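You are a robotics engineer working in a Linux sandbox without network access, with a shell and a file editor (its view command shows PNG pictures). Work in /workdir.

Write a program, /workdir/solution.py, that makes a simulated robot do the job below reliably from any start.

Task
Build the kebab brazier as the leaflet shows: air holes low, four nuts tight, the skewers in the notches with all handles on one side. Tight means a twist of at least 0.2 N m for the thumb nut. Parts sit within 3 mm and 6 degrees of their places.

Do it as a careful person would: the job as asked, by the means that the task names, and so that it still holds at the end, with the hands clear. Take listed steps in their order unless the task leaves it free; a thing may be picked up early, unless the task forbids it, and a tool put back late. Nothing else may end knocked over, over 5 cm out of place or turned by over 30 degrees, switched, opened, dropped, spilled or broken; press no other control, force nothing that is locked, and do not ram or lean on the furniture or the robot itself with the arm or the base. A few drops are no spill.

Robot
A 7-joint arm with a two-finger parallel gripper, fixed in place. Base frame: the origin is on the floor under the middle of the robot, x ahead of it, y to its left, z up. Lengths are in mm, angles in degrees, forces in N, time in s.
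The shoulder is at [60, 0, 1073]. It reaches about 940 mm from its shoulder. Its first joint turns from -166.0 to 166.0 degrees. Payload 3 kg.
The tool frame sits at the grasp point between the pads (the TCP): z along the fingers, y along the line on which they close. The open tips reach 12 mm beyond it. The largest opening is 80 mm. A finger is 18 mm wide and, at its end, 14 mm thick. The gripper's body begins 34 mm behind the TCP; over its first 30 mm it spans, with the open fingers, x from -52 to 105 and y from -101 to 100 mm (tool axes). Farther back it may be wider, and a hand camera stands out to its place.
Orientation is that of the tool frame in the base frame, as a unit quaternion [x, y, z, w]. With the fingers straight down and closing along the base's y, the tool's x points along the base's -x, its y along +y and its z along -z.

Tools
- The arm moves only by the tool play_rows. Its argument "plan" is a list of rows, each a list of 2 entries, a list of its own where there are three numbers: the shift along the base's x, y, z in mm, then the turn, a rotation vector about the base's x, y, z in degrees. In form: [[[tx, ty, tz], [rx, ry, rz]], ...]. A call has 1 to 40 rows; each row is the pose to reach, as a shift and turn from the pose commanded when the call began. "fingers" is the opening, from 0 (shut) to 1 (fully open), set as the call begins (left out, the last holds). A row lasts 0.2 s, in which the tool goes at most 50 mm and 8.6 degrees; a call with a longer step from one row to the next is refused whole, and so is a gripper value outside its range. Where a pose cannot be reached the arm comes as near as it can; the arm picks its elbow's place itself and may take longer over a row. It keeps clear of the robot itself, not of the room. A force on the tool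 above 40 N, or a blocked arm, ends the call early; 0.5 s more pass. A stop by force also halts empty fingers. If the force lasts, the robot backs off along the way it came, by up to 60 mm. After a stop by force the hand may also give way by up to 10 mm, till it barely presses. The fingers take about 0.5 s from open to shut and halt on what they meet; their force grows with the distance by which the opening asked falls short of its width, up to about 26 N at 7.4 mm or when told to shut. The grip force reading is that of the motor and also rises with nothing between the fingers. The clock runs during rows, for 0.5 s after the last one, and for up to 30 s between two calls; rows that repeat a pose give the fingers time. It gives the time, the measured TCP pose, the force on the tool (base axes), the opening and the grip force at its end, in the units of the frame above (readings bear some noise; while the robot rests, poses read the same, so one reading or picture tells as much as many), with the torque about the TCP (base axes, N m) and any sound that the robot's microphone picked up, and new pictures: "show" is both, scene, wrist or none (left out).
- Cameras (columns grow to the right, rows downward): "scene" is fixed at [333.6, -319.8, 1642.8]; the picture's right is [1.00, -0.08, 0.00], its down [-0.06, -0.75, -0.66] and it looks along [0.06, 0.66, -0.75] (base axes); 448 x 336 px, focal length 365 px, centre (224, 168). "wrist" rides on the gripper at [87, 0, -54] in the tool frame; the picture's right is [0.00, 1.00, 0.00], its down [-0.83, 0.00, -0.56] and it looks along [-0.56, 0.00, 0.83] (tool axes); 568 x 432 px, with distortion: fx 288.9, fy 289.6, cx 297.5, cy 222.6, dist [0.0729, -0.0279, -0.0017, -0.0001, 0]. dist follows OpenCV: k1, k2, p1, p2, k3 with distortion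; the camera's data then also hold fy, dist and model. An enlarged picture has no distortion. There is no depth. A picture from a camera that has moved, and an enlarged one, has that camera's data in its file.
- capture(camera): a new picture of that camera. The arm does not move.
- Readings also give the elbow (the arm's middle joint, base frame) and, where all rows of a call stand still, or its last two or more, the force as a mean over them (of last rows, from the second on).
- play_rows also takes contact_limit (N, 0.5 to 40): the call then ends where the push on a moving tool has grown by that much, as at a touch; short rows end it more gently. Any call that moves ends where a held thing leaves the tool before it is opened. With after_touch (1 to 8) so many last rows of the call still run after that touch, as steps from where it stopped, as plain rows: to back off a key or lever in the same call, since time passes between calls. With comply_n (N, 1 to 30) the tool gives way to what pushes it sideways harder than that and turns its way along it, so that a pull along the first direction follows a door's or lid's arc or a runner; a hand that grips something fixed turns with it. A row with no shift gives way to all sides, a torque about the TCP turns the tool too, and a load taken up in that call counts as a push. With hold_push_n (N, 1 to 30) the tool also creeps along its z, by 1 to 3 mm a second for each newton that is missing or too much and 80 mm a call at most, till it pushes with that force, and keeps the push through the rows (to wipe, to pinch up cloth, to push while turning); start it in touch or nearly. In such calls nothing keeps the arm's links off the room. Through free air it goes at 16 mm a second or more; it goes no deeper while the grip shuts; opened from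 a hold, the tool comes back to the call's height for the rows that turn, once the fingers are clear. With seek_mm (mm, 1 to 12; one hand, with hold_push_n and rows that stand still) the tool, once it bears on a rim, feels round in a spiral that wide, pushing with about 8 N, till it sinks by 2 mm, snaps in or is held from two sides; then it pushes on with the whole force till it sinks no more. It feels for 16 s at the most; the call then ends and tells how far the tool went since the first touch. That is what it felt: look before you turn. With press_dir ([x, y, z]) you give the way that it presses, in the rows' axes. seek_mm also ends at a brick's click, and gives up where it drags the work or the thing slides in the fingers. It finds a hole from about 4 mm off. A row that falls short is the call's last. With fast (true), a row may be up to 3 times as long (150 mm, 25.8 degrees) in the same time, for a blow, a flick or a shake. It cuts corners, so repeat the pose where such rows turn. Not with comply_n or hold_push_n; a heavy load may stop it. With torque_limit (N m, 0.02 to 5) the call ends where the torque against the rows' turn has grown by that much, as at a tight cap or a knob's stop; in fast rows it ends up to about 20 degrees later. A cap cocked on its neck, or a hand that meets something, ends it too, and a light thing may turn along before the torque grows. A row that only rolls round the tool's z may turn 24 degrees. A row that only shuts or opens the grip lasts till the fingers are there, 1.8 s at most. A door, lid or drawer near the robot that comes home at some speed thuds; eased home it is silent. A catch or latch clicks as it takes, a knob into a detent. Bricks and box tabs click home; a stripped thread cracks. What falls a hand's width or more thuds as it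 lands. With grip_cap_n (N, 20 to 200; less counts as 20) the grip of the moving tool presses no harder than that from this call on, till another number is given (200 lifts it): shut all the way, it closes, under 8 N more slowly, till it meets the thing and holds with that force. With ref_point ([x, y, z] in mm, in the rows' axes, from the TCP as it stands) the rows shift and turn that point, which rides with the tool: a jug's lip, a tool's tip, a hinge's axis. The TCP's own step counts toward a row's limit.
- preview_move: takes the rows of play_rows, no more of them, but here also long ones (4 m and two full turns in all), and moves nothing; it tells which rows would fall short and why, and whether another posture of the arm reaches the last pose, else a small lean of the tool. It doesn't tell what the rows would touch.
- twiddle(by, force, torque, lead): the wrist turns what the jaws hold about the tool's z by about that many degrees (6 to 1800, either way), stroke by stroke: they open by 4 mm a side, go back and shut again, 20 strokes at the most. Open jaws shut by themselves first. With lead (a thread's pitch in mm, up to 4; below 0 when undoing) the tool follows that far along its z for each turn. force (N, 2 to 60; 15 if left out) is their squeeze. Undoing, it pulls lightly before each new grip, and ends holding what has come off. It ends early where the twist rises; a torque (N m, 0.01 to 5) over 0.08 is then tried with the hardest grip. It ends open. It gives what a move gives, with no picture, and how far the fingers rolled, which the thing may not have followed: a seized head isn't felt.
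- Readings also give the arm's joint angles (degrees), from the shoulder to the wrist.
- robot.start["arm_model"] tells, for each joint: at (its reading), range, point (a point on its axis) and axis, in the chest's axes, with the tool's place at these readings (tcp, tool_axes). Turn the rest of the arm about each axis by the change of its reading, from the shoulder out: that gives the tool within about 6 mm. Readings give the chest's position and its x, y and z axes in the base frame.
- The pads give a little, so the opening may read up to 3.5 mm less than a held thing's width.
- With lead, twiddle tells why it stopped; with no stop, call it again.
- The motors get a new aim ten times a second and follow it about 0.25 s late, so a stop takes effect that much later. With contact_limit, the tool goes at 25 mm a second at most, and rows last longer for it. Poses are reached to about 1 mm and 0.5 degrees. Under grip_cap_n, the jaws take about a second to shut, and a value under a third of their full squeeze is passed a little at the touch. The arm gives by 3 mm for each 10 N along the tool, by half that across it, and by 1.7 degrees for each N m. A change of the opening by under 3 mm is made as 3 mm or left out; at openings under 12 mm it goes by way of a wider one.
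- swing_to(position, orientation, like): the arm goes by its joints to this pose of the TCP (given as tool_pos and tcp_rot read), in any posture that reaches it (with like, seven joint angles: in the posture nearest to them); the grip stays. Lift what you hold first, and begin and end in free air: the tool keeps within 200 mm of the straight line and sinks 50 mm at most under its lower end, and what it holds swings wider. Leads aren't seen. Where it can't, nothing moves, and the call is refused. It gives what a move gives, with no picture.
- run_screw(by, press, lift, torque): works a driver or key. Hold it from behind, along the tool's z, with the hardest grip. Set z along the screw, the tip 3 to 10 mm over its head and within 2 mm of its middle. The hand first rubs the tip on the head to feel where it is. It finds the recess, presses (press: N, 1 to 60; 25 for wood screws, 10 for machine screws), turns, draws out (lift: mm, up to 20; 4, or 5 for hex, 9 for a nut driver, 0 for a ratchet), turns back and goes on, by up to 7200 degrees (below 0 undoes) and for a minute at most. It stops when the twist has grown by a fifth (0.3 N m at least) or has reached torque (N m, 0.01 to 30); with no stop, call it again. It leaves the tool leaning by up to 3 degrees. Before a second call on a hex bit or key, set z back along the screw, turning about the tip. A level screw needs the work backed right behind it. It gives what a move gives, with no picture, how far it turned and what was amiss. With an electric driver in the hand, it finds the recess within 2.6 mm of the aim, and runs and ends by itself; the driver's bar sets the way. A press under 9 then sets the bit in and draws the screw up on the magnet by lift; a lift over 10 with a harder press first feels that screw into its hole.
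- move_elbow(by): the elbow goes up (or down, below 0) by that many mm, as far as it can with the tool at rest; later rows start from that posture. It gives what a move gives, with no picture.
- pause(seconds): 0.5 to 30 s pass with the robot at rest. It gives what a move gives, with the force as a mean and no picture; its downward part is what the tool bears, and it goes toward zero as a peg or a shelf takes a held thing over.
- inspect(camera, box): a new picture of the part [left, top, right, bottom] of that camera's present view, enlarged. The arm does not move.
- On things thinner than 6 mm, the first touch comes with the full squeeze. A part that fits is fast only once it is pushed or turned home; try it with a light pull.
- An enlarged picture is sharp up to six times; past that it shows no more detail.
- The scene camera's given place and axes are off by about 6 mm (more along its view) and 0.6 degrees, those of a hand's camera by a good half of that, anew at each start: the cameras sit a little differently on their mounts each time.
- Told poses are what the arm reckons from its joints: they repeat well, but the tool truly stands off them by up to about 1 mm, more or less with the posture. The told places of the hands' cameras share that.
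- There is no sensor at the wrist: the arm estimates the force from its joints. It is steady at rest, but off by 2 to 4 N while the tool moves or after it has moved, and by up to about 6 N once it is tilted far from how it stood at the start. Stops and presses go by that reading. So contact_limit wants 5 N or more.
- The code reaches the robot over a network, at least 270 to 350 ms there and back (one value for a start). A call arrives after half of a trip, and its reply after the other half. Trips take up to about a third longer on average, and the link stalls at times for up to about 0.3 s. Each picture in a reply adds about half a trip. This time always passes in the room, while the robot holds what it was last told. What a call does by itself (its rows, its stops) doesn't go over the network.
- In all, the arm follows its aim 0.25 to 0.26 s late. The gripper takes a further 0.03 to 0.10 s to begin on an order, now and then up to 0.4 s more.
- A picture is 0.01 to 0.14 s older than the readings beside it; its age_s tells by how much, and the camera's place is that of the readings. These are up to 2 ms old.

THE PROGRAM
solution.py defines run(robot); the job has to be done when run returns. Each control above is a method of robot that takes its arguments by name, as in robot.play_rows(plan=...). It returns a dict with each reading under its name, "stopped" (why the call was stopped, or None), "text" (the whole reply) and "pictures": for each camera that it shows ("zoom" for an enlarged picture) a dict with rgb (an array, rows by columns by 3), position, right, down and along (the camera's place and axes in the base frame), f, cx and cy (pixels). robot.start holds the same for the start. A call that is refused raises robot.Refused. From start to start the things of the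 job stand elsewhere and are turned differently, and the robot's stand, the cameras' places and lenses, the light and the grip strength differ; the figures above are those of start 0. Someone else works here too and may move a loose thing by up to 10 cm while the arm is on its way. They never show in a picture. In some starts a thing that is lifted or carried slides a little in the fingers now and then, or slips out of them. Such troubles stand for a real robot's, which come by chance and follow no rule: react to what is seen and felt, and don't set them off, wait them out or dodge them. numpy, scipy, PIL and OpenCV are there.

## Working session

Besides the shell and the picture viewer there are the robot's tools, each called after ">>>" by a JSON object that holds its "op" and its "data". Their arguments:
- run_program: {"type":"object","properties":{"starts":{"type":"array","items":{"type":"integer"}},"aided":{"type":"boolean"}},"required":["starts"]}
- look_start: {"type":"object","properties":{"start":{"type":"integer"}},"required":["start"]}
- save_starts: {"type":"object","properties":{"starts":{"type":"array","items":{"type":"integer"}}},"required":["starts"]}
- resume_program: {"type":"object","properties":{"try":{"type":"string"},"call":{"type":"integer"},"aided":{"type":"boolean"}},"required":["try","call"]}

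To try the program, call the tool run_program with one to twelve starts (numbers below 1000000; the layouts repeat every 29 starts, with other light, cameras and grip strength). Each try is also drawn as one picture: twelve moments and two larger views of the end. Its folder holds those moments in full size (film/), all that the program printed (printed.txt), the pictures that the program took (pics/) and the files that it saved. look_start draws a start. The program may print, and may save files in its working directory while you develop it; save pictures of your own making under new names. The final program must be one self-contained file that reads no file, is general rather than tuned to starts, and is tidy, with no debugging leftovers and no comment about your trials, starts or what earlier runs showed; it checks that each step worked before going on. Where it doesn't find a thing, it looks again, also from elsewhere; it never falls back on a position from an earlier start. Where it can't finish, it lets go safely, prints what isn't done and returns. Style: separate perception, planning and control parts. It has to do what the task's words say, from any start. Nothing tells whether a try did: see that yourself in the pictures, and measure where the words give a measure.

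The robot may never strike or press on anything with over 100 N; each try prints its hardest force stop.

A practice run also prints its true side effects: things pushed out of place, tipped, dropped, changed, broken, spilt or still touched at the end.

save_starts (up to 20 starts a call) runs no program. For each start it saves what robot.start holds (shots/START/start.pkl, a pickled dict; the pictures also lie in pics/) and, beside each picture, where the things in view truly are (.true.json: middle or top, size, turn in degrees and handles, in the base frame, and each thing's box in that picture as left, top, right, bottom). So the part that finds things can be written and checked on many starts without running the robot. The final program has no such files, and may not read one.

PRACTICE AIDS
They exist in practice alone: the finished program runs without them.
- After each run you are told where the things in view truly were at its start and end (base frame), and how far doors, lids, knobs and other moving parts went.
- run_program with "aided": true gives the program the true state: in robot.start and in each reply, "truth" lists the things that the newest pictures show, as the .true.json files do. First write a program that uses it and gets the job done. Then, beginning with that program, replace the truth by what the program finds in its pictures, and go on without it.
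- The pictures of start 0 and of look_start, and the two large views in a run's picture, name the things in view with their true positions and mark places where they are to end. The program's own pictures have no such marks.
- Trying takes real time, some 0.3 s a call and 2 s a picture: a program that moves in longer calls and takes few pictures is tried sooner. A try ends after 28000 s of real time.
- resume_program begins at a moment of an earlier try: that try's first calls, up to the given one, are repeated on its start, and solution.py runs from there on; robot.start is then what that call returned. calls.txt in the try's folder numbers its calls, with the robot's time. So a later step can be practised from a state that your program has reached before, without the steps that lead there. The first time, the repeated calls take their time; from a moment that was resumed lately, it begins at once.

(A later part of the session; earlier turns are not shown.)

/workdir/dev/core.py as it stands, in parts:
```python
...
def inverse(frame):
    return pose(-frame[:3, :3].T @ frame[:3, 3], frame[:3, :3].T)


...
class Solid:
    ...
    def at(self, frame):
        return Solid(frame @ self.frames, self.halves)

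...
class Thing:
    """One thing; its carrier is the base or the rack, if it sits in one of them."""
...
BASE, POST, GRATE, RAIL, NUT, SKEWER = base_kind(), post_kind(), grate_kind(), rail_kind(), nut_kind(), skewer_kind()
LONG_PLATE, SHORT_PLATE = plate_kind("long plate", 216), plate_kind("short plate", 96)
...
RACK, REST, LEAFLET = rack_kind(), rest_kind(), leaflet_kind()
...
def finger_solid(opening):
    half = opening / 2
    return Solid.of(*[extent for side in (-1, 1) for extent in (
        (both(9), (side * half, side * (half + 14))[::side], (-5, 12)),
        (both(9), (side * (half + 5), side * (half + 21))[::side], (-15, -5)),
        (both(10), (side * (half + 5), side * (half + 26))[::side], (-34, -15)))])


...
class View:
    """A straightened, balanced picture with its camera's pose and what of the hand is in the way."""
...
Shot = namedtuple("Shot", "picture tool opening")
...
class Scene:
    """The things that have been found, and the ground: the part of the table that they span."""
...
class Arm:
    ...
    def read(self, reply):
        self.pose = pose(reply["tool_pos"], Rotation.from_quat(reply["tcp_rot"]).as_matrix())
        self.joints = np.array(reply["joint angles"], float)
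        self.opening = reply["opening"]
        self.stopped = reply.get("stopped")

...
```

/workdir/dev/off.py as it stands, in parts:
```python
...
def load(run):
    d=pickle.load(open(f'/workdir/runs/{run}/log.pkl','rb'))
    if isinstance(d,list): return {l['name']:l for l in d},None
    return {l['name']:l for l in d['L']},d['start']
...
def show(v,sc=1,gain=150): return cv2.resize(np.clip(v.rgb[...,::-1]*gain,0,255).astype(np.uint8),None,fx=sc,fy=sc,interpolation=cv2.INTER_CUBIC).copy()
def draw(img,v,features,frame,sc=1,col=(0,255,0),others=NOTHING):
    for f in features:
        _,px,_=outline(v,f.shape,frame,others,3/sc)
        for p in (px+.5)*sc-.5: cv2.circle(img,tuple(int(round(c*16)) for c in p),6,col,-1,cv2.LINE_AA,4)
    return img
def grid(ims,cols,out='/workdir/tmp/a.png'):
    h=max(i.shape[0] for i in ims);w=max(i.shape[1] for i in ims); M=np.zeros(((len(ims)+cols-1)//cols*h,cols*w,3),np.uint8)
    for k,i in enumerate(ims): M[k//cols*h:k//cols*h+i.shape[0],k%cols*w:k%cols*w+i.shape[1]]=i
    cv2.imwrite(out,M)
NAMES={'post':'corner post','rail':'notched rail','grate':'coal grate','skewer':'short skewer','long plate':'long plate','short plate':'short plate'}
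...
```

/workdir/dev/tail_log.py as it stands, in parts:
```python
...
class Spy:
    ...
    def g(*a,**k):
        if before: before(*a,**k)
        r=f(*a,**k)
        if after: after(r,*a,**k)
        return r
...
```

```bash
cd /workdir; cat runs/020_start0/out.txt; echo ------; cat runs/020_start5/out.txt; echo -----; cat runs/020_start8/out.txt
```

```text
  58 PLAN #39 post [  4. 114.   0.] -> base [115.  55.  18.] (x0 z55 y0 r0 p13) cost 5 open 42.0 35.0
  77   see #42 post 0.86/38 [-0.1  0.1  0.  -0.3] ERR [-0.1  0.5 -0.6] yaw 0.2 tilt 0/0
  79   see #44 post 0.82/65 [0.2 0.1 0.  0.3] ERR [-0.2  0.6 -0.6] yaw 0.5 tilt 0/0
  85   grasped 21.8
  92   held #52 0.83/54 [ 0.1 -0.1  0.7 -0.  -1.   0.1] ERR [ 0.1  0.7 -0.6] yaw -0.0 tilt 1/0
  92   see #52 base 0.98/181 [ 0.4 -0.4  0.  -0. ] 
  94   held #54 0.85/55 [ 0.2 -0.  -0.1 -0.  -0.3  0. ] ERR [ 1.   1.2 -0.7] yaw -0.0 tilt 0/1
  94   see #54 base 0.97/180 [-0.1  0.3  0.  -0. ] 
 101   lower 6 gap -0.2 F [2.  0.2 1.9] o 21.8 stopped in row 17: the force o
 105   seated #59 0.74/35 [ 1.3 -0.1  0.7  0.3  0.2 -0.6] ERR [ 1.   1.5 -0.6] yaw 0.0 tilt 0/0
 105 PLAN #59 post [  15. -147.   -0.] -> base [115. -55.  18.] (x0 z55 y0 r0 p13) cost 5 open 42.0 35.0
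 110   see #62 post 0.91/41 [-0.1 -0.4  0.   0. ] ERR [ 0.7  0.9 -0.6] yaw 0.5 tilt 0/0
 112   see #64 post 0.69/54 [-0.1  0.2  0.  -0.2] ERR [ 0.6  0.7 -0.6] yaw 0.3 tilt 0/0
 118   grasped 21.8
 125   held #72 0.84/54 [ 0.9  0.2 -0.  -0.1 -1.1  0. ] ERR [-0.1  0.4 -0.4] yaw -0.3 tilt 1/0
 125   see #72 base 0.98/125 [-0.2  0.2  0.   0.1] 
 127   held #74 0.78/52 [ 0.6 -0.1 -0.1  0.1 -0.3  0.1] ERR [-0.3 -0.1 -0.3] yaw 0.1 tilt 0/1
 127   see #74 base 1.00/115 [ 0.1 -0.2  0.  -0. ] 
 134   lower 6 gap 5.9 F [1.7 0.2 0.7] o 21.8 stopped in row 15: the force o
 136   lower 10 gap 0.6 F [2.1 0.9 2.5] o 21.8 stopped in row 3: the force on
 140   seated #80 0.56/27 [ 1.4 -0.4  0.6  0.1 -0.2  0.9] ERR [ 1.2  1.7 -0.6] yaw 0.0 tilt 0/0
 140 PLAN #80 post [-113.  174.   -0.] -> base [-115.   55.   18.] (x0 z55 y0 r0 p13) cost 5 open 42.0 35.0
 147   see #83 post 0.76/34 [-0.7  0.2  0.  -1. ] ERR [-0.2  0.8 -0.6] yaw 0.2 tilt 0/0
 149   see #85 post 0.78/62 [-0.  -0.3  0.  -0.1] ERR [ 0.   0.6 -0.6] yaw 0.1 tilt 0/0
 155   grasped 21.8
 164   held #93 0.83/53 [-0.6 -0.2  0.6 -0.  -1.2  0. ] ERR [-0.6  1.  -1. ] yaw 0.3 tilt 1/0
 164   see #93 base 0.85/122 [-0.6  0.   0.   0.1] 
 166   held #95 0.82/53 [-0.2  0.1 -0.3  0.  -0.1 -0.1] ERR [-1.3  0.7 -0.8] yaw 0.4 tilt 0/1
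 166   see #95 base 0.83/128 [-0.1 -0.5  0.  -0.1] 
 173   lower 6 gap 0.0 F [1.3 0.1 1. ] o 21.8 stopped in row 17: the force o
 177   seated #100 0.61/27 [ 1.7 -0.1  0.9 -0.2  0.1 -0.1] ERR [-1.6  1.3 -0.6] yaw 0.0 tilt 0/0
 177 PLAN #100 post [ -67. -211.   -0.] -> base [-115.  -55.   18.] (x0 z55 y0 r0 p13) cost 5 open 42.0 35.0
 182   see #103 post 0.89/41 [-0.   0.   0.   0.6] ERR [ 0.1  1.  -0.6] yaw -0.3 tilt 0/0
 184   see #105 post 0.82/65 [ 0.2 -0.1  0.   0.3] ERR [ 0.2  1.  -0.6] yaw 0.0 tilt 0/0
 190   grasped 21.8
 197   held #113 0.86/56 [ 0.9 -0.1  0.5  0.3 -1.4 -0.2] ERR [ 0.3  0.1 -0.7] yaw 0.2 tilt 1/0
 197   see #113 base 0.97/143 [ 1.1  0.5  0.  -0. ] 
 200   held #115 0.86/55 [ 0.4  0.2 -0.2 -0.2 -0.3 -0.1] ERR [-0.3 -0.1 -0.4] yaw 0.1 tilt 0/1
 200   see #115 base 0.95/123 [-1.2 -0.1  0.   0. ] 
 206   lower 6 gap 2.1 F [2.9 1.1 0.8] o 21.8 stopped in row 16: the force o
 210   seated #120 0.66/29 [ 1.7  0.4  1.8 -0.1  0.1 -0.4] ERR [-0.1  1.7 -0.6] yaw 0.1 tilt 0/0
 210 PLAN #120 long plate [-349.  112.    5.] -> base [  0. -55.  18.] (x27 z54 y0 r0 p0) cost 0 open 23.0 16.0
 215   see #123 long plate 0.90/128 [ 0.4 -0.2  0.  -0. ] ERR [-0.1  0.  -0.6] yaw 0.4 tilt 0/0
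 217   see #125 long plate 0.84/162 [-0.3  0.1  0.   0. ] ERR [-0.3  0.3 -0.6] yaw 0.4 tilt 0/0
 223   grasped 2.4
 232   held #133 0.55/85 [-0.2 -0.1  0.5 -0.2 -1.   0. ] ERR [ 0.3  0.2 -0.8] yaw -0.0 tilt 1/0
 232   see #133 base 1.00/74 [ 0.2 -0.3  0.   0.1] 
 234   held #135 0.88/135 [-0.2  0.   0.4 -1.3 -0.8  0.1] ERR [-0.7  0.9 -0.2] yaw -0.2 tilt 1/1
 234   see #135 base 1.00/78 [-0.6 -0.1  0.  -0. ] 
 239   lower 6 gap 50.6 F [ 2.1  2.9 -1.3] o 2.4 stopped in row 9: the force on
 241   lower 10 gap 38.0 F [ 3.5  2.8 -1.3] o 2.4 stopped in row 5: the force on
 243   held #140 0.22/36 [-0.9 -0.   0.5 -0.8  6.8  0.3] ERR [-5.1  3.8  2.3] yaw -0.1 tilt 7/18
 243   see #140 base 0.87/78 [ 0.   0.1  0.  -0. ] 
 248   lower 6 gap 51.4 F [ 2.7  0.9 -2.4] o 2.4 stopped in row 9: the force on
 249   lower 10 gap 47.2 F [ 1.7  0.6 -0.7] o 2.4 stopped in row 4: the force on
 251   held #145 0.51/75 [-1.  -0.4  4.1 -0.1 -7.9  0.3] ERR [-11.5  11.1   7.5] yaw 0.4 tilt 8/23
 251   see #145 base 0.62/84 [-0.5  0.2  0.  -0.1] 
 256   lower 6 gap 54.5 F [ 2.1  0.8 -2.9] o 2.4 stopped in row 8: the force on
 258   lower 10 gap 43.1 F [ 4.9  3.2 -2.5] o 2.4 stopped in row 5: the force on
 260   held #150 0.52/78 [ 0.1  0.6  0.7 -0.1  4.3  0.6] ERR [-7.   5.9  0.3] yaw -0.5 tilt 5/23
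 260   see #150 base 0.93/113 [ 1.4 -0.2  0.   0.1] 
 265   lower 6 gap 44.3 F [ 3.   0.8 -3.6] o 2.4 stopped in row 9: the force on
 267   lower 10 gap 42.3 F [ 2.  -0.4 -0.4] o 2.4 stopped in row 3: the force on
 268   held #155 0.43/66 [ 0.6  0.8 -0.1 -1.2  4.5  0.1] ERR [-6.5  4.1  0.2] yaw -1.0 tilt 4/22
 268   see #155 base 1.00/76 [-0.7 -0.   0.  -0. ] 
 274   lower 6 gap 33.1 F [ 2.9  0.7 -1.8] o 2.4 stopped in row 11: the force o
 275   lower 10 gap 33.0 F [ 2.8  1.1 -1.5] o 2.4 stopped in row 3: the force on
 277   held #160 0.45/69 [-0.3  0.5 -1.6  0.5 -0.8 -0.2] ERR [-7.4  4.9  3.2] yaw -0.2 tilt 1/19
 277   see #160 base 1.00/75 [-0.3  0.2  0.  -0. ] 
 283   lower 6 gap 35.0 F [ 2.   0.5 -3.1] o 2.4 stopped in row 10: the force o
 284   lower 10 gap 34.2 F [ 2.6  1.2 -2.8] o 2.4 stopped in row 3: the force on
 284 SETBACK #163 the long plate does not go in None
 284 END cpu 18
------
  61 PLAN #39 post [ 27. 121.   0.] -> base [-115.  -55.   18.] (x0 z54 y0 r0 p6) cost 5 open 42.0 35.0
  83   see #42 post 0.85/45 [ 0.   0.4  0.  -0.1] ERR [ 0.5  1.  -0.3] yaw 0.7 tilt 0/0
  85   see #44 post 0.64/60 [ 0.  -0.7  0.  -1. ] ERR [ 0.8  0.4 -0.3] yaw -0.3 tilt 0/0
  91   grasped 21.9
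  99   held #52 0.82/60 [-0.4  0.1 -0.7  0.  -0.3  0. ] ERR [0.7 0.8 0.1] yaw -0.7 tilt 0/0
  99   see #52 base 1.00/171 [ 0.3 -0.2  0.  -0.1] 
 101   held #54 0.90/62 [ 0.4 -0.1 -0.2  0.  -0.1 -0.2] ERR [ 0.7  0.2 -0.4] yaw 0.2 tilt 0/0
 101   see #54 base 0.99/147 [-0.2  0.1  0.  -0. ] 
 108   lower 6 gap 0.5 F [-0.6  0.   1.2] o 21.9 stopped in row 16: the force o
 112   seated #59 0.75/40 [ 1.9  0.1  2.1 -0.1  0.3 -0.2] ERR [ 0.7  0.3 -0.3] yaw -0.1 tilt 0/0
 112 PLAN #59 post [160. -21.  -0.] -> base [115.  55.  18.] (x0 z55 y0 r0 p13) cost 5 open 42.0 35.0
 117   see #62 post 0.72/34 [-0.1 -0.3  0.  -1.1] ERR [ 0.5  0.4 -0.3] yaw -0.6 tilt 0/0
 119   see #64 post 0.64/56 [-0.1 -0.3  0.  -0.2] ERR [ 0.7  0.1 -0.3] yaw -0.8 tilt 0/0
 125   grasped 21.9
 132   held #72 0.85/57 [-0.5  0.1  0.  -0.  -1.  -0.1] ERR [ 0.9 -0.4 -0.4] yaw -0.2 tilt 1/0
 132   see #72 base 0.76/112 [ 0.8 -0.5  0.   0.1] 
 134   held #74 0.85/57 [-0.2 -0.1  0.2  0.   0.2  0. ] ERR [ 0.3 -0.2 -0.5] yaw -0.1 tilt 0/1
 134   see #74 base 0.84/133 [-4.1 -0.1  0.  -0.1] 
 138   lower 6 gap 81.1 F [-1.4  1.   0.4] o 21.9 stopped in row 5: the force on
 139   lower 10 gap 81.0 F [-0.9  0.9  1. ] o 21.9 stopped in row 4: the force on
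 141   held #79 0.88/57 [-0.1 -0.   0.1  0.   0.1  0.1] ERR [ 0.2 -0.6 -0.5] yaw -0.1 tilt 0/1
 141   see #79 base 0.84/135 [-0.1  0.1  0.   0.1] 
 145   lower 6 gap 81.1 F [-0.7 -0.2  1.3] o 21.9 stopped in row 5: the force on
 146   lower 10 gap 81.1 F [-1.  -0.5  0.9] o 21.9 stopped in row 4: the force on
 148   held #84 0.88/57 [ 0.   0.2 -0.   0.  -0.  -0. ] ERR [ 0.5 -0.3 -0.8] yaw -0.7 tilt 0/1
 148   see #84 base 0.66/106 [0.5 0.1 0.  0.8] 
 151   lower 6 gap 80.7 F [-1.2 -0.3  1.3] o 21.9 stopped in row 5: the force on
 153   lower 10 gap 80.7 F [-1.7  0.   1.6] o 21.9 stopped in row 4: the force on
 154   held #89 0.86/56 [-0.1 -0.2 -0.2  0.1 -0.1  0. ] ERR [ 1.  -0.5 -0.8] yaw 0.2 tilt 0/1
 154   see #89 base 0.52/84 [-0.4  0.1  0.   1. ] 
 158   lower 6 gap 81.7 F [-1.1  0.1  1.6] o 21.9 stopped in row 5: the force on
 160   lower 10 gap 81.7 F [-2.   0.   1.9] o 21.9 stopped in row 4: the force on
 161   held #94 0.82/53 [ 0.1  0.1 -0.1 -0.1 -0.   0.1] ERR [ 0.2 -0.6  0.1] yaw 0.0 tilt 0/1
 161   see #94 base 0.51/82 [-0.3 -0.2  0.   0. ] 
 165   lower 6 gap 81.5 F [-1.1  0.4  1.4] o 21.9 stopped in row 5: the force on
 167   lower 10 gap 81.5 F [-1.4  0.   1.8] o 21.9 stopped in row 4: the force on
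 168   held #99 0.86/56 [-0.  -0.1  0.  -0.   0.1  0.1] ERR [ 1.2 -0.4 -0.2] yaw -0.0 tilt 0/1
 168   see #99 base 0.53/84 [ 0.4  0.1  0.  -0.1] 
 172   lower 6 gap 81.3 F [-0.2  0.4 -0.4] o 21.9 stopped in row 5: the force on
 174   lower 10 gap 81.2 F [-0.4  0.2 -0.2] o 21.9 stopped in row 4: the force on
 174 SETBACK #102 the post does not go in None
 174 END cpu 18
-----
  60 PLAN #39 post [ 19. 103.   0.] -> base [115.  55.  18.] (x0 z56 y0 r0 p17) cost 6 open 42.0 35.0
  80   see #42 post 0.75/33 [ 0.1 -0.4  0.  -0.6] ERR [ 0.8 -0.5  0.6] yaw -0.7 tilt 0/0
  82   see #44 post 0.70/51 [ 0.4 -0.   0.   0.3] ERR [ 0.7 -0.1  0.6] yaw -0.4 tilt 0/0
  88   grasped 21.8
  92 SETBACK #49 the robot refused a move: it found no way there; nothing moved None
  92 END cpu 18
```

```bash
cd /workdir; cat runs/020_start2/out.txt
```

```text
  57 PLAN #39 post [ -26. -119.    0.] -> base [115.  55.  18.] (x0 z55 y0 r0 p13) cost 5 open 42.0 35.0
  76   see #42 post 0.69/31 [-0.5 -0.7  0.  -0.8] ERR [-0.8  0.2  0.5] yaw -1.2 tilt 0/0
  78   see #44 post 0.72/56 [0.3 0.3 0.  0.3] ERR [-0.6  0.6  0.5] yaw -0.9 tilt 0/0
  84   grasped 21.8
  92   held #52 0.83/54 [-0.3 -0.2  0.8  0.1 -1.9 -0.2] ERR [ 0.5  0.7 -0.6] yaw -0.6 tilt 2/0
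  92   see #52 base 0.98/180 [ 0.7 -0.2  0.  -0. ] 
  94   held #54 0.84/53 [-0.   0.1  0.   0.1  0.  -0.2] ERR [ 0.7  0.9 -0.1] yaw 0.2 tilt 0/2
  94   see #54 base 0.98/184 [-0.   0.2  0.   0.1] 
 101   lower 6 gap -0.5 F [-2.4 -0.5  0.3] o 21.8 stopped in row 17: the force o
 105   seated #59 0.75/33 [ 1.9 -0.1  0.5  0.1  0.5  0. ] ERR [0.5 1.9 0.5] yaw 0.1 tilt 0/0
 105 PLAN #59 post [  21. -129.   -0.] -> base [-115.   55.   18.] (x0 z55 y0 r0 p13) cost 5 open 42.0 35.0
 110   see #62 post 0.80/36 [-0.6 -0.2  0.  -0.1] ERR [-0.3 -0.1  0.5] yaw -0.2 tilt 0/0
 112   see #64 post 0.74/57 [-0.2  0.3  0.  -0.3] ERR [-0.6 -0.2  0.5] yaw -0.5 tilt 0/0
 118   grasped 21.8
 125   held #72 0.82/50 [ 0.2  0.1  1.3 -0.3 -1.3 -0. ] ERR [-0.4  0.7 -0.4] yaw -0.2 tilt 1/0
 125   see #72 base 0.90/175 [-1.1 -0.2  0.  -0. ] 
 127   held #74 0.80/51 [ 0.1 -0.3 -0.1  0.1 -0.1 -0.1] ERR [ 0.5  0.9 -1. ] yaw 0.0 tilt 0/1
 127   see #74 base 0.96/194 [ 0.5 -0.   0.  -0. ] 
 134   lower 6 gap -0.8 F [-2.1  0.8  3.2] o 21.8 
 138   seated #79 0.77/34 [ 1.3 -0.   1.1  0.2  0.3 -0.7] ERR [0.1 1.5 0.5] yaw 0.1 tilt 0/0
 138 PLAN #79 post [-139. -119.   -0.] -> base [-115.  -55.   18.] (x0 z55 y0 r0 p13) cost 5 open 42.0 35.0
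 145   see #82 post 0.80/36 [-0.5 -0.1  0.   0.5] ERR [-0.1  0.5  0.5] yaw 0.6 tilt 0/0
 147   see #84 post 0.73/57 [-0.2  0.4  0.  -0.1] ERR [-0.4  0.7  0.5] yaw 0.4 tilt 0/0
 153   grasped 21.8
 163   held #92 0.84/53 [ 0.4 -0.3  0.8 -0.3 -1.5 -0. ] ERR [-0.1 -0.1 -0.1] yaw 0.3 tilt 2/0
 163   see #92 base 1.00/155 [ 0.6  0.1  0.  -0. ] 
 165   held #94 0.86/54 [ 0.2  0.1 -0.1 -0.2 -0.2 -0. ] ERR [-0.2  0.4  0.3] yaw 0.3 tilt 0/1
 165   see #94 base 1.00/135 [-0.5 -0.3  0.  -0. ] 
 171   lower 6 gap 16.3 F [-2.3 -2.2  1.8] o 21.8 stopped in row 13: the force o
 173   lower 10 gap -0.3 F [-2.8 -4.6  4.7] o 21.8 
 177   seated #100 0.56/24 [ 1.   0.3  0.3 -0.1  0.1 -0.9] ERR [0.3 1.6 0.5] yaw 0.0 tilt 0/0
 177 PLAN #100 post [  39. -192.   -0.] -> base [115. -55.  18.] (x0 z55 y0 r0 p13) cost 5 open 42.0 35.0
 181   see #103 post 0.82/37 [-0.4  1.2  0.   0.3] ERR [-0.  -0.   0.5] yaw 0.0 tilt 0/0
 184   see #105 post 0.72/56 [ 0.2 -0.1  0.  -0.1] ERR [-0.   0.2  0.5] yaw -0.0 tilt 0/0
 189   grasped 21.8
 197   held #113 0.80/52 [ 0.3 -0.1  0.6 -0.  -1.8 -0.1] ERR [ 0.1 -0.  -0.1] yaw -0.2 tilt 2/0
 197   see #113 base 1.00/119 [0.2 0.  0.  0.1] 
 199   held #115 0.86/55 [ 0.1 -0.1 -0.2  0.1 -0.2  0.1] ERR [ 0.4  0.9 -0.2] yaw 0.1 tilt 0/1
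 199   see #115 base 1.00/113 [0.2 0.3 0.  0. ] 
 205   lower 6 gap 20.1 F [-2.8  0.8 -2.2] o 21.8 stopped in row 12: the force o
 207   lower 10 gap 0.1 F [-2.2  0.7  1.1] o 21.8 stopped in row 5: the force on
 211   seated #121 0.59/26 [ 1.4 -0.4  0.1  0.2  0.2  0.1] ERR [0.7 1.  0.5] yaw 0.1 tilt 0/0
 211 PLAN #121 long plate [-329.   71.    5.] -> base [ -0. -55.  18.] (x27 z54 y0 r0 p0) cost 0 open 23.0 16.0
 216   see #124 long plate 0.88/121 [ 1.2  0.6  0.  -0. ] ERR [ 0.2 -0.8  0.5] yaw -0.4 tilt 0/0
 218   see #126 long plate 0.82/147 [-1.6  0.   0.  -0. ] ERR [-0.9  0.4  0.5] yaw -0.4 tilt 0/0
 224   grasped 2.3
 232   held #134 1.00/147 [-0.  -0.1  7.   0.1 -0.5  0. ] ERR [-1.1  1.2 -6.3] yaw 0.2 tilt 1/1
 232   see #134 base 1.00/139 [-1.6 -0.6  0.  -0.1] 
 233   held #136 0.99/149 [-0.2  0.1  1.  -0.   0.3 -0. ] ERR [-0.5  1.2 -7.6] yaw 0.2 tilt 0/0
 233   see #136 base 1.00/134 [0.2 0.2 0.  0. ] 
 240   lower 6 gap -3.0 F [-2.3  0.1 -2.7] o 2.3 
 244   seated #141 0.73/111 [-0.   0.1 -0.4 -0.   0.1  0. ] ERR [-1.1  0.9  0.5] yaw 0.0 tilt 0/0
 244 PLAN #141 long plate [-329.  113.    5.] -> base [ 0. 55. 18.] (x27 z54 y0 r0 p0) cost 0 open 23.0 16.0
 248   see #144 long plate 0.89/122 [ 1.5  0.4  0.  -0. ] ERR [ 1.2 -0.6  0.5] yaw -0.4 tilt 0/0
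 251   see #146 long plate 0.83/151 [-1.1  0.2  0.   0. ] ERR [0.5 0.4 0.5] yaw -0.4 tilt 0/0
 257   grasped 2.3
 264   held #154 1.00/147 [-0.9 -0.2  7.2  0.  -0.5  0.1] ERR [-0.9  1.1 -6.6] yaw -0.1 tilt 1/0
 264   see #154 base 0.66/59 [ 0.3  0.1  0.  -0. ] 
 265   held #156 1.00/147 [-0.4  0.3  1.3 -0.   0.4 -0.1] ERR [-0.8  0.7 -8.3] yaw -0.1 tilt 1/0
 265   see #156 base 0.71/58 [-0.7  0.7  0.   1. ] 
 270   lower 6 gap 50.0 F [-0.1  1.1 -0.2] o 2.3 stopped in row 9: the force on
 272   lower 10 gap 49.8 F [-3.1  2.5 -2.2] o 2.3 stopped in row 3: the force on
 273   held #161 1.00/146 [ 0.  -0.2  0.4  0.1  0.2  0.1] ERR [-1.1  0.7 -8.7] yaw -0.0 tilt 0/0
 273   see #161 base 0.73/59 [0.6 0.5 0.  0. ] 
 278   lower 6 gap 49.4 F [-2.6  0.2 -0.6] o 2.3 stopped in row 9: the force on
 280   lower 10 gap 49.2 F [-1.2  1.   1. ] o 2.3 stopped in row 3: the force on
 281   held #166 1.00/147 [-0.   0.3 -0.  -0.  -0.  -0.2] ERR [-1.6  0.7 -8.3] yaw 0.5 tilt 0/0
 281   see #166 base 0.76/52 [-0.1 -1.   0.  -0.5] 
 288   lower 6 gap -2.5 F [-3.2  0.1 -0.5] o 2.3 
 292   seated #171 0.68/101 [-0.1 -0.3 -0.1  0.   0.1  0.1] ERR [-2.5  2.4  0.5] yaw -0.4 tilt 0/0
 292 PLAN #171 short plate [-262.   33.    5.] -> base [115.   0.  18.] (x0 z56 y0 r0 p0) cost 1 open 23.0 16.0
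 297   see #174 short plate 1.00/66 [-0.6  0.3  0.   0.1] ERR [-0.6  0.8  0.5] yaw -0.3 tilt 0/0
 300   see #176 short plate 1.00/89 [0.2 0.1 0.  0. ] ERR [-0.4  0.8  0.5] yaw -0.3 tilt 0/0
 306   grasped 2.0
 313   held #184 0.97/94 [-1.  -0.2  3.   0.  -1.6  0. ] ERR [ 1.6  1.5 -2.5] yaw 0.5 tilt 1/0
 313   see #184 base 1.00/113 [ 1.8  0.2  0.  -0.6] 
 315   held #186 0.91/89 [ 0.1  0.   0.9  0.  -1.2 -0.1] ERR [ 1.4  2.1 -2.7] yaw 0.1 tilt 1/2
 315   see #186 base 1.00/101 [ 0. -0.  0. -0.] 
 322   lower 6 gap -1.7 F [0.7 2.5 0.5] o 2.0 
 326   seated #191 0.97/67 [-0.   0.1 -0.4 -0.   0.   0.2] ERR [0.8 1.7 0.5] yaw 0.0 tilt 0/0
 326 PLAN #191 short plate [-392.   27.    5.] -> base [-115.   -0.   18.] (x0 z56 y0 r0 p0) cost 1 open 23.0 16.0
 330   see #194 short plate 0.80/53 [-0.2  0.4  0.  -0. ] ERR [-0.3  0.5  0.5] yaw -0.4 tilt 0/0
 332   see #196 short plate 0.66/59 [ 0.4  0.4  0.  -0.2] ERR [0.3 0.5 0.5] yaw -0.6 tilt 0/0
 338   grasped 2.0
 346   held #204 0.98/94 [-1.5 -0.2  3.9  0.  -2.2  0.1] ERR [ 1.   1.9 -3.1] yaw -0.0 tilt 2/0
 346   see #204 base 1.00/110 [-0.8 -0.3  0.   0. ] 
 347   held #206 0.98/92 [-1.1  0.1  1.8  0.   0.2 -0. ] ERR [ 1.9  2.4 -5.3] yaw 0.0 tilt 0/2
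 347   see #206 base 1.00/109 [0. 0. 0. 0.] 
 354   lower 6 gap 11.1 F [2.  2.1 0.4] o 2.0 stopped in row 14: the force o
 356   lower 10 gap -1.5 F [2.6 4.6 1.7] o 2.0 
 360   seated #212 0.93/62 [-0.   0.2 -0.6 -0.   0.   0.1] ERR [0.3 1.5 0.5] yaw 0.1 tilt 0/0
 360 PLAN #212 grate [-288.  -60.   -0.] -> base [-0.  0. 18.] (x0 z47 y0 r0 p0) cost 0 open 28.0 21.0
 365   see #215 grate 0.60/85 [-1.6 -1.6  0.   1.5] ERR [ 1.4  0.7 -0. ] yaw 1.2 tilt 0/0
 367   see #217 grate 0.06/10 [-2.9  1.8  0.  -0.2] ERR [ 55.8 -24.6  -0. ] yaw 5.0 tilt 0/0
 367 SETBACK #217 the grate is not where it was [277.4 541.7 766. ]
 390   missing []
 390 PLAN #231 grate [-342.  -83.    0.] -> base [-0.  0. 18.] (x0 z47 y0 r0 p0) cost 0 open 28.0 21.0
 397   see #234 grate 0.79/111 [-2.3  0.2  0.   0.1] ERR [ 0.4 -1.1 -0. ] yaw 0.3 tilt 0/0
 400   see #236 grate 0.82/133 [ 0.1  0.3  0.  -0.1] ERR [ 0.1 -1.2 -0. ] yaw 0.1 tilt 0/0
 406   grasped 7.0
 413   held #244 0.93/167 [ 0.  -0.1  0.2  0.1  0.   0.1] ERR [ 0.3 -0.2  0.4] yaw 0.2 tilt 0/0
 413   see #244 base 0.00/0 [0. 0. 0. 0.] 
 413 SETBACK #244 the base is not where it was [521.7 381.3 797.3]
 413 END cpu 23
```

```bash
cd /workdir; cat > dev/rec.py <<'EOF'
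import sys; sys.path.insert(0,'/workdir/dev')
from off import *
from PIL import Image
KINDS={k.name:k for k in (BASE,POST,GRATE,RAIL,NUT,SKEWER,LONG_PLATE,SHORT_PLATE,RACK,REST,LEAFLET)}
NAMES['nut']='thumb nut'
class Rec:
    def __init__(s,run):
        s.dir=f'/workdir/runs/{run}'; s.d=pickle.load(open(s.dir+'/rec.pkl','rb')); s.shots={x['n']:x for x in s.d['shots']}; s.events=s.d['events']
        for e in s.events: e['n']=s.d['shots'][e['shot']]['n']
    def shot(s,n):
        import glob
        x=s.shots[n]; f=[g for g in glob.glob(s.dir+'/pics/%03d_*.png'%n) if 'scene' not in g][0]
        return Shot(dict(x['pic'],rgb=np.array(Image.open(f).convert('RGB'))),x['tool'],x['opening'])
    def view(s,n):
        x=s.shot(n); return View(x.picture,s.d['corr'],s.d['bal'],finger_solid(x.opening).at(x.tool))
    def scene(s,e):
        th=[Thing(KINDS[k],p) for k,p,c in e['scene']]; sc=Scene(th[0].pose); sc.things=th; sc.base=th[0]
        for t,(k,p,c) in zip(th,e['scene']): t.carrier=c and [u for u in th if u.kind.name==c][0]
        return sc
EOF
cat > tmp/v1.py <<'EOF'
import sys; sys.path.insert(0,'/workdir/dev')
from rec import *
ims=[]
for run,n in (('020_start0',135),('020_start2',136),('020_start2',186),('020_start5',74)):
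    R=Rec(run); v=R.view(n); im=show(v,1.5)
    for e in R.events:
        if e['n']==n: draw(im,v,KINDS[e['kind']].features[-1:],e['fit'][0],1.5)
    ims.append(im)
grid(ims,2)
EOF
python3 tmp/v1.py
```

```text
Traceback (most recent call last):
  File "/workdir/tmp/v1.py", line 5, in <module>
    R=Rec(run); v=R.view(n); im=show(v,1.5)
                  ~~~~~~^^^
  File "/workdir/dev/rec.py", line 15, in view
    x=s.shot(n); return View(x.picture,s.d['corr'],s.d['bal'],finger_solid(x.opening).at(x.tool))
  File "/workdir/dev/rec.py", line 12, in shot
    x=s.shots[n]; f=[g for g in glob.glob(s.dir+'/pics/%03d_*.png'%n) if 'scene' not in g][0]
                    ~~~~~~~~~~~~~~~~~~~~~~~~~~~~~~~~~~~~~~~~~~~~~~~~~~~~~~~~~~~~~~~~~~~~~~^^^
IndexError: list index out of range
```

View /workdir/tmp/a.png

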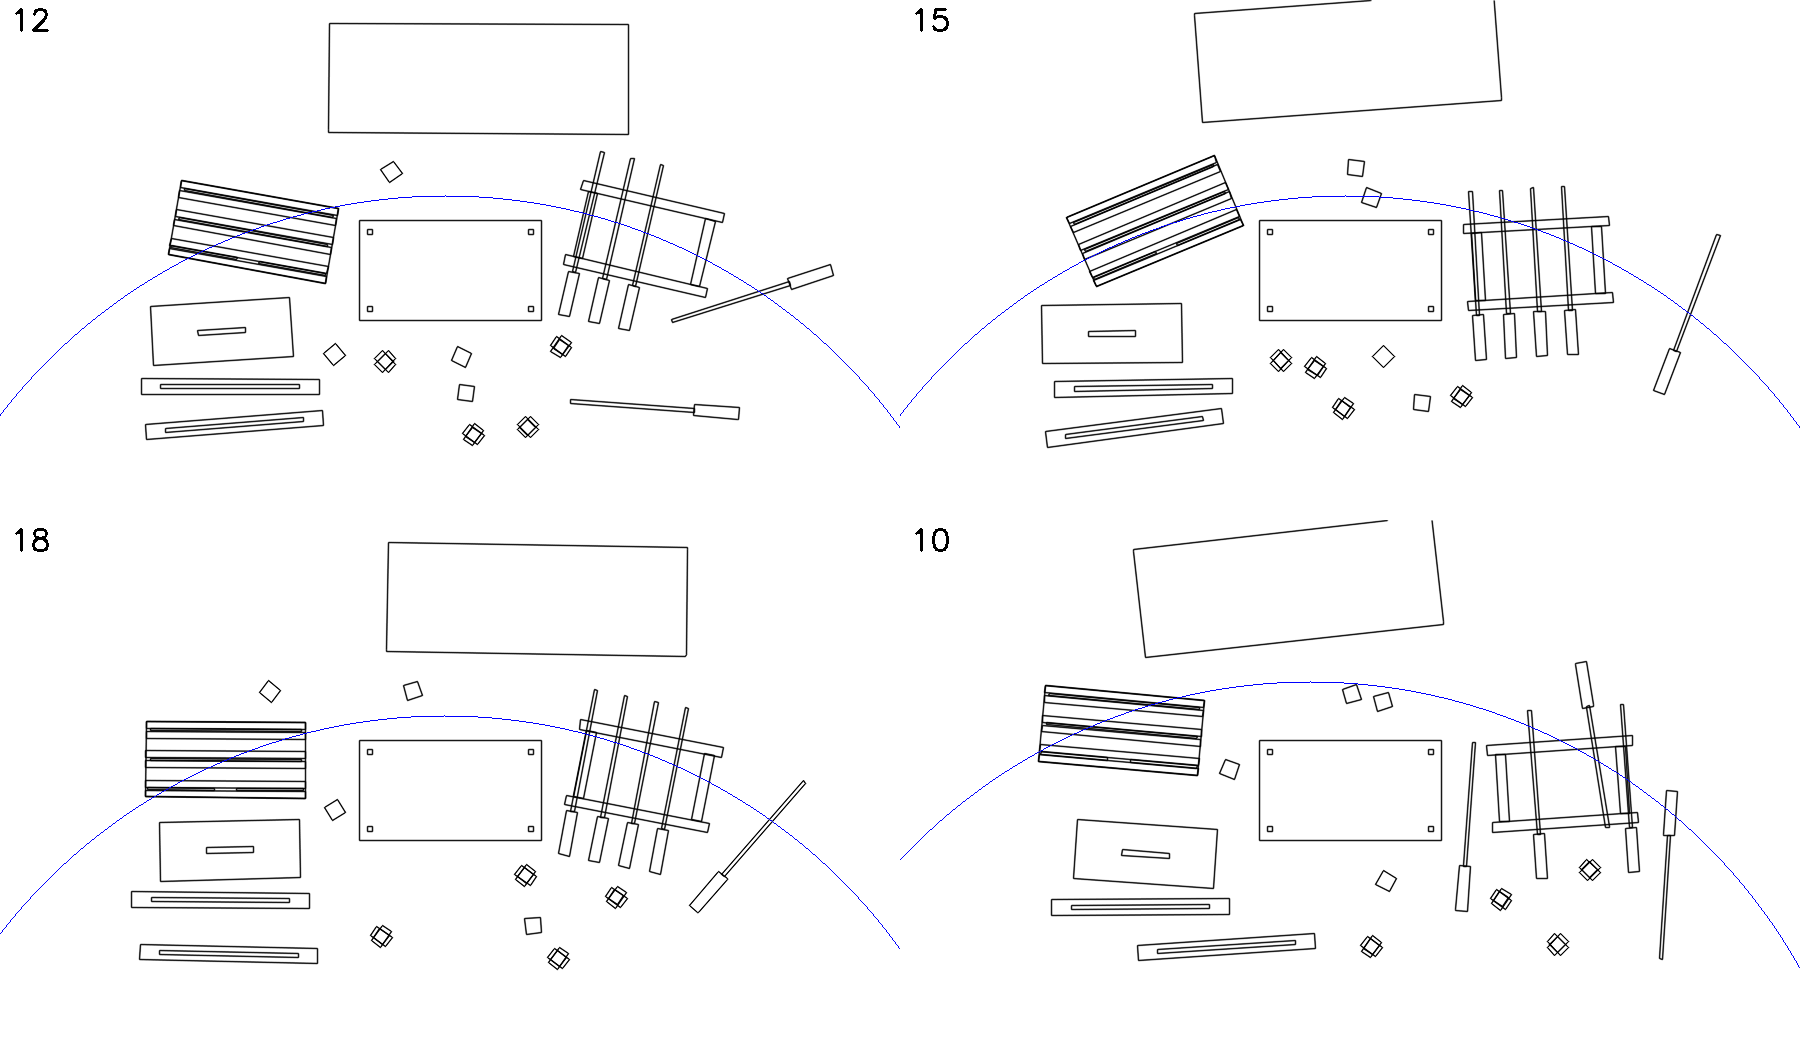

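```bash
cd /workdir; ls runs/020_start0 runs/020_start0/pics | head -80; head -30 runs/020_start0/calls.txt | cut -c1-150; du -sh runs; df -h /workdir | tail -1
```

```text
runs/020_start0:
calls.txt
film
film.png
out.txt
pics
printed.txt
rec.pkl
solution.py
state100.pkl
state120.pkl
state39.pkl
state59.pkl
state80.pkl

runs/020_start0/pics:
000_scene.json
000_scene.png
000_wrist.json
000_wrist.png
003_wrist.json
003_wrist.png
007_wrist.json
007_wrist.png
010_wrist.json
010_wrist.png
014_wrist.json
014_wrist.png
018_wrist.json
018_wrist.png
022_wrist.json
022_wrist.png
026_wrist.json
026_wrist.png
030_wrist.json
030_wrist.png
034_wrist.json
034_wrist.png
037_wrist.json
037_wrist.png
041_wrist.json
041_wrist.png
045_wrist.json
045_wrist.png
048_wrist.json
048_wrist.png
053_wrist.json
053_wrist.png
055_wrist.json
055_wrist.png
066_wrist.json
066_wrist.png
068_wrist.json
068_wrist.png
074_wrist.json
074_wrist.png
078_wrist.json
078_wrist.png
080_wrist.json
080_wrist.png
090_wrist.json
090_wrist.png
092_wrist.json
092_wrist.png
100_wrist.json
100_wrist.png
104_wrist.json
104_wrist.png
106_wrist.json
106_wrist.png
116_wrist.json
116_wrist.png
118_wrist.json
118_wrist.png
124_wrist.json
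124_wrist.png
127_wrist.json
127_wrist.png
130_wrist.json
130_wrist.png
1 2.9 s swing_to
2 4.4 s pause
3 4.7 s capture
4 6.4 s swing_to
5 7.8 s pause
6 8.2 s capture
7 9.9 s swing_to
8 11.3 s pause
9 11.6 s capture
10 15.0 s swing_to
11 16.3 s pause
12 16.7 s capture
13 19.3 s swing_to
14 20.7 s pause
15 21.1 s capture
16 23.4 s swing_to
17 24.7 s pause
18 25.1 s capture
19 27.2 s swing_to
20 28.6 s pause
21 28.9 s capture
22 34.3 s swing_to
23 35.6 s pause
24 36.0 s capture
25 38.5 s swing_to
26 39.8 s pause
27 40.2 s capture
28 42.4 s swing_to
29 43.7 s pause
30 44.1 s capture
1.9G	runs
/dev/vda        252G  3.3G   78G   5% /
```

```bash
cd /workdir; python3 - <<'EOF'
import re
s=open('dev/rec.py').read()
s=s.replace("""x=s.shots[n]; f=[g for g in glob.glob(s.dir+'/pics/%03d_*.png'%n) if 'scene' not in g][0]""",
"""x=s.shots[n]; F=sorted((g for g in glob.glob(s.dir+'/pics/*.png') if '/000_' not in g),key=lambda g:int(g.split('/')[-1].split('_')[0])); f=F[len(F)-len(s.shots)+list(s.shots).index(n)]""")
open('dev/rec.py','w').write(s)
EOF
python3 tmp/v1.py
```

```text
(no output)
```

View /workdir/tmp/a.png

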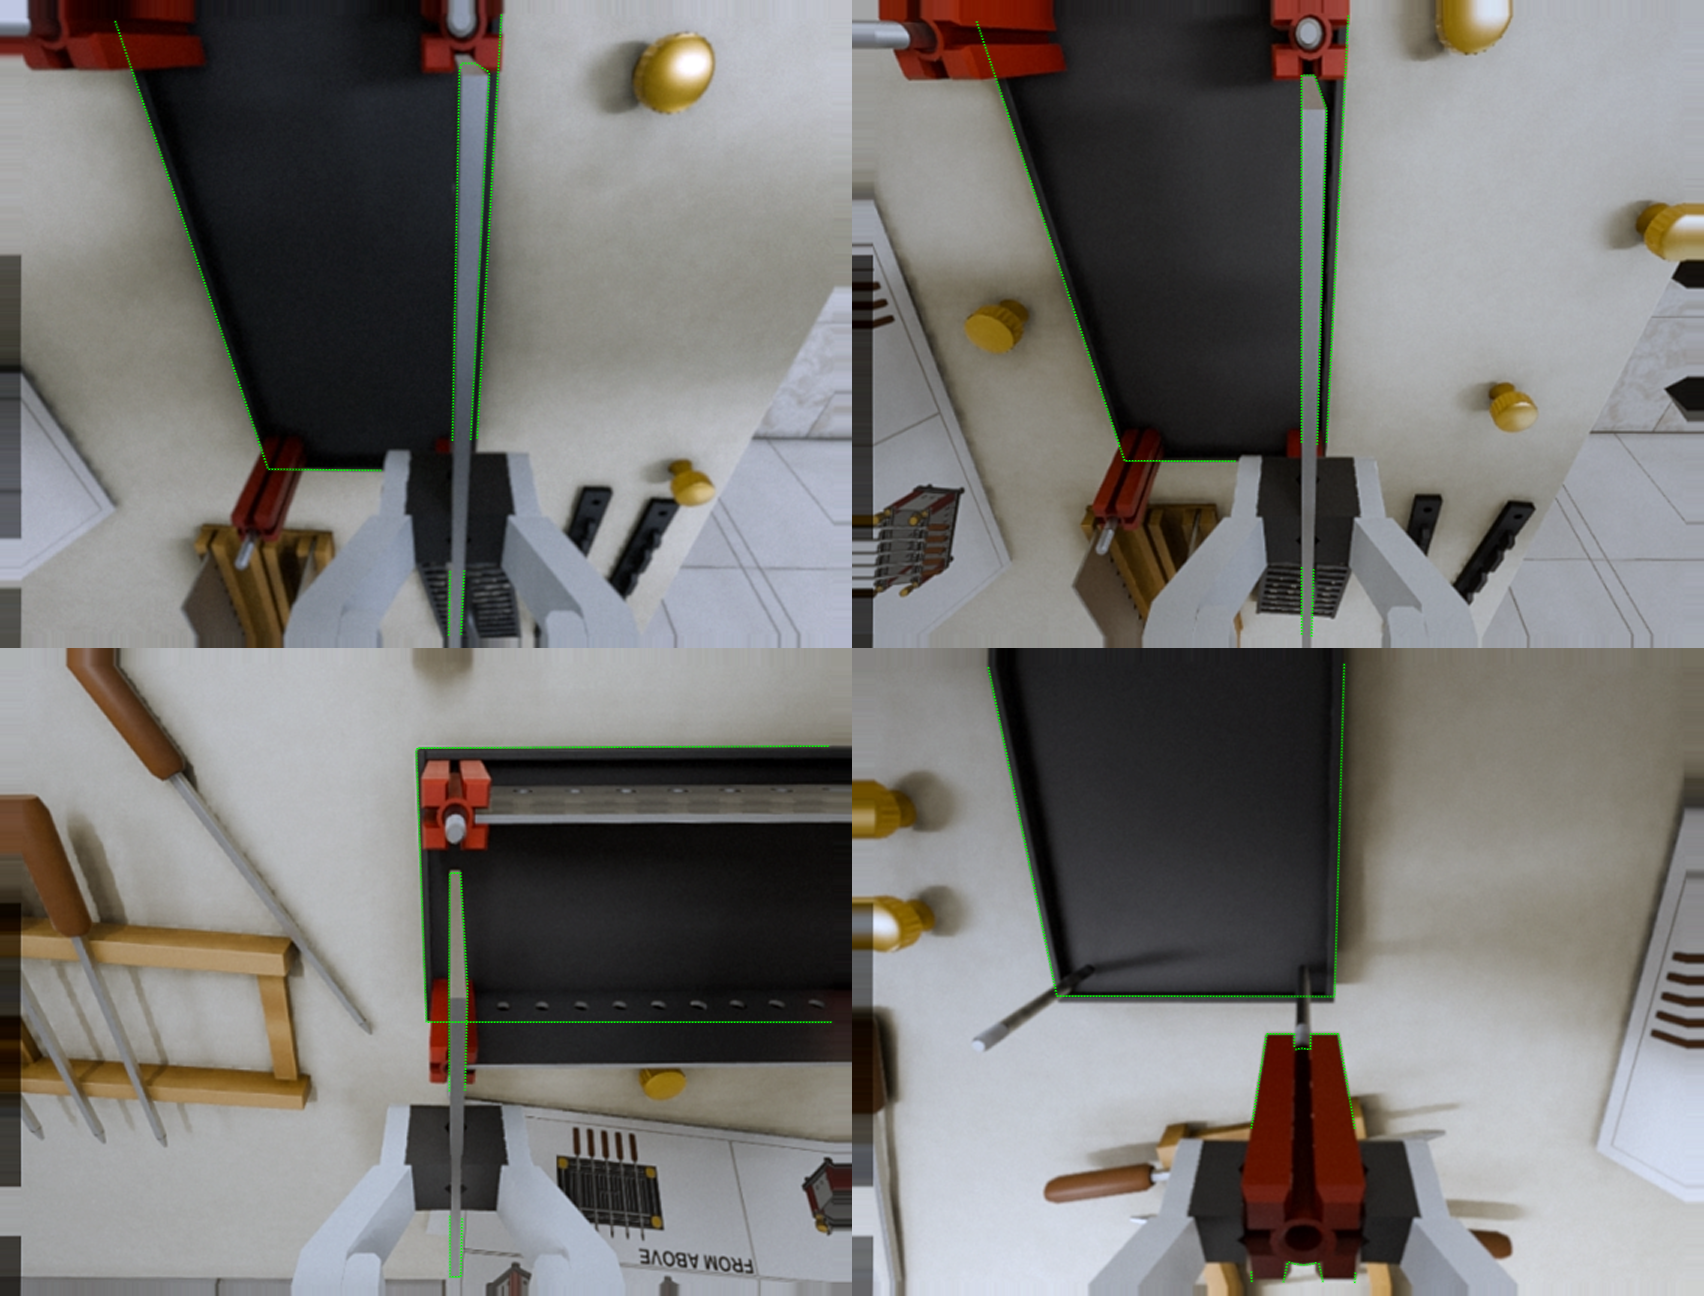

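```bash
cd /workdir; python3 - <<'EOF'
import json,glob,collections
S=collections.defaultdict(set)
for f in sorted(glob.glob('shots/*/pics/*scene*.true.json')):
    d=json.load(open(f)); T=d if isinstance(d,list) else d.get('things',d)
    for t in T: S[t['name']].add(tuple(t.get('size',[])))
for k,v in S.items(): print(k,list(v)[:8])
print(T[0])
import sys; sys.path.insert(0,'dev')
from rec import *
for s in (0,2,5):
    R=Rec(f'020_start{s}'); x=list(R.shots.values())[-1]
    print(s,[(t['name'],t['centre'],t['yaw'],t.get('tilt')) for t in x['truth'] if 'post' in t['name'] or 'plate' in t['name'] or 'base' in t['name'] or 'tray' in t['name']])
    print(inverse(R.d['corr']).round(4), x['pic']['f'],x['pic']['cx'],x['pic']['cy'], (inverse(x['tool'])@R.view(x['n']).pose).round(3))
EOF
```

```text
corner post [(22.0, 22.0, 62.0)]
long plate [(216.0, 3.0, 60.0)]
short plate [(96.0, 3.0, 60.0)]
notched rail [(254.0, 22.0, 18.0)]
coal grate [(200.0, 84.0, 51.0)]
short skewer [(16.0, 241.0, 16.0)]
{'name': 'corner post', 'centre': [453.0, 311.0, 771.0], 'size': [22.0, 22.0, 62.0], 'yaw': 141.0, 'tilt': 0, 'foot_top_z': [740.0, 802.0], 'box': [177, 159, 188, 179]}
0 [('corner post', [422.0, 330.0, 789.0], -135.0, 0), ('corner post', [339.0, 571.0, 789.0], 135.0, 0), ('corner post', [260.0, 494.0, 789.0], -138.0, 0), ('corner post', [500.0, 408.0, 789.0], 45.0, 0), ('long plate', [346.0, 407.0, 877.0], -45.0, 19), ('short plate', [139.0, 800.0, 775.0], -50.0, 0), ('long plate', [244.0, 805.0, 775.0], -50.0, 0), ('short plate', [222.0, 702.0, 775.0], -50.0, 0)]
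[[ 1.   -0.    0.    2.42]
 [ 0.    1.   -0.   -2.71]
 [-0.    0.    1.   -3.07]
 [ 0.    0.    0.    1.  ]] 288.9 297.5 222.6 [[  0.    -0.82  -0.57  83.63]
 [  1.     0.01  -0.    -2.54]
 [  0.01  -0.57   0.82 -53.42]
 [  0.     0.     0.     1.  ]]
2 [('corner post', [479.0, 501.0, 789.0], 44.0, 0), ('corner post', [643.0, 338.0, 789.0], -136.0, 0), ('corner post', [564.0, 260.0, 789.0], 45.0, 0), ('corner post', [401.0, 422.0, 789.0], -135.0, 0), ('long plate', [483.0, 342.0, 788.0], -45.0, 0), ('short plate', [440.0, 461.0, 788.0], -135.0, 0), ('long plate', [561.0, 419.0, 788.0], -44.0, 0), ('short plate', [603.0, 298.0, 788.0], -135.0, 0)]
[[ 1.   -0.    0.01  1.38]
 [ 0.    1.   -0.   -0.56]
 [-0.01  0.    1.    1.75]
 [ 0.    0.    0.    1.  ]] 288.9 297.5 222.6 [[ -0.01  -0.83  -0.56  88.04]
 [  1.     0.    -0.01  -1.46]
 [  0.01  -0.56   0.83 -56.27]
 [  0.     0.     0.     1.  ]]
5 [('corner post', [319.0, 316.0, 771.0], 151.0, 0), ('corner post', [497.0, 580.0, 771.0], 99.0, 0), ('corner post', [605.0, 381.0, 879.0], 137.0, 1), ('corner post', [366.0, 459.0, 789.0], -135.0, 0), ('long plate', [309.0, 712.0, 775.0], -59.0, 0), ('short plate', [240.0, 745.0, 775.0], -59.0, 0), ('long plate', [345.0, 733.0, 775.0], -59.0, 0), ('short plate', [306.0, 635.0, 775.0], -59.0, 0)]
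[[ 1.   -0.    0.01  0.12]
 [ 0.    1.    0.    4.99]
 [-0.01 -0.    1.   -9.32]
 [ 0.    0.    0.    1.  ]] 288.9 297.5 222.6 [[ -0.    -0.83  -0.56  84.39]
 [  1.     0.    -0.    -0.57]
 [  0.    -0.56   0.83 -43.99]
 [  0.     0.     0.     1.  ]]
```

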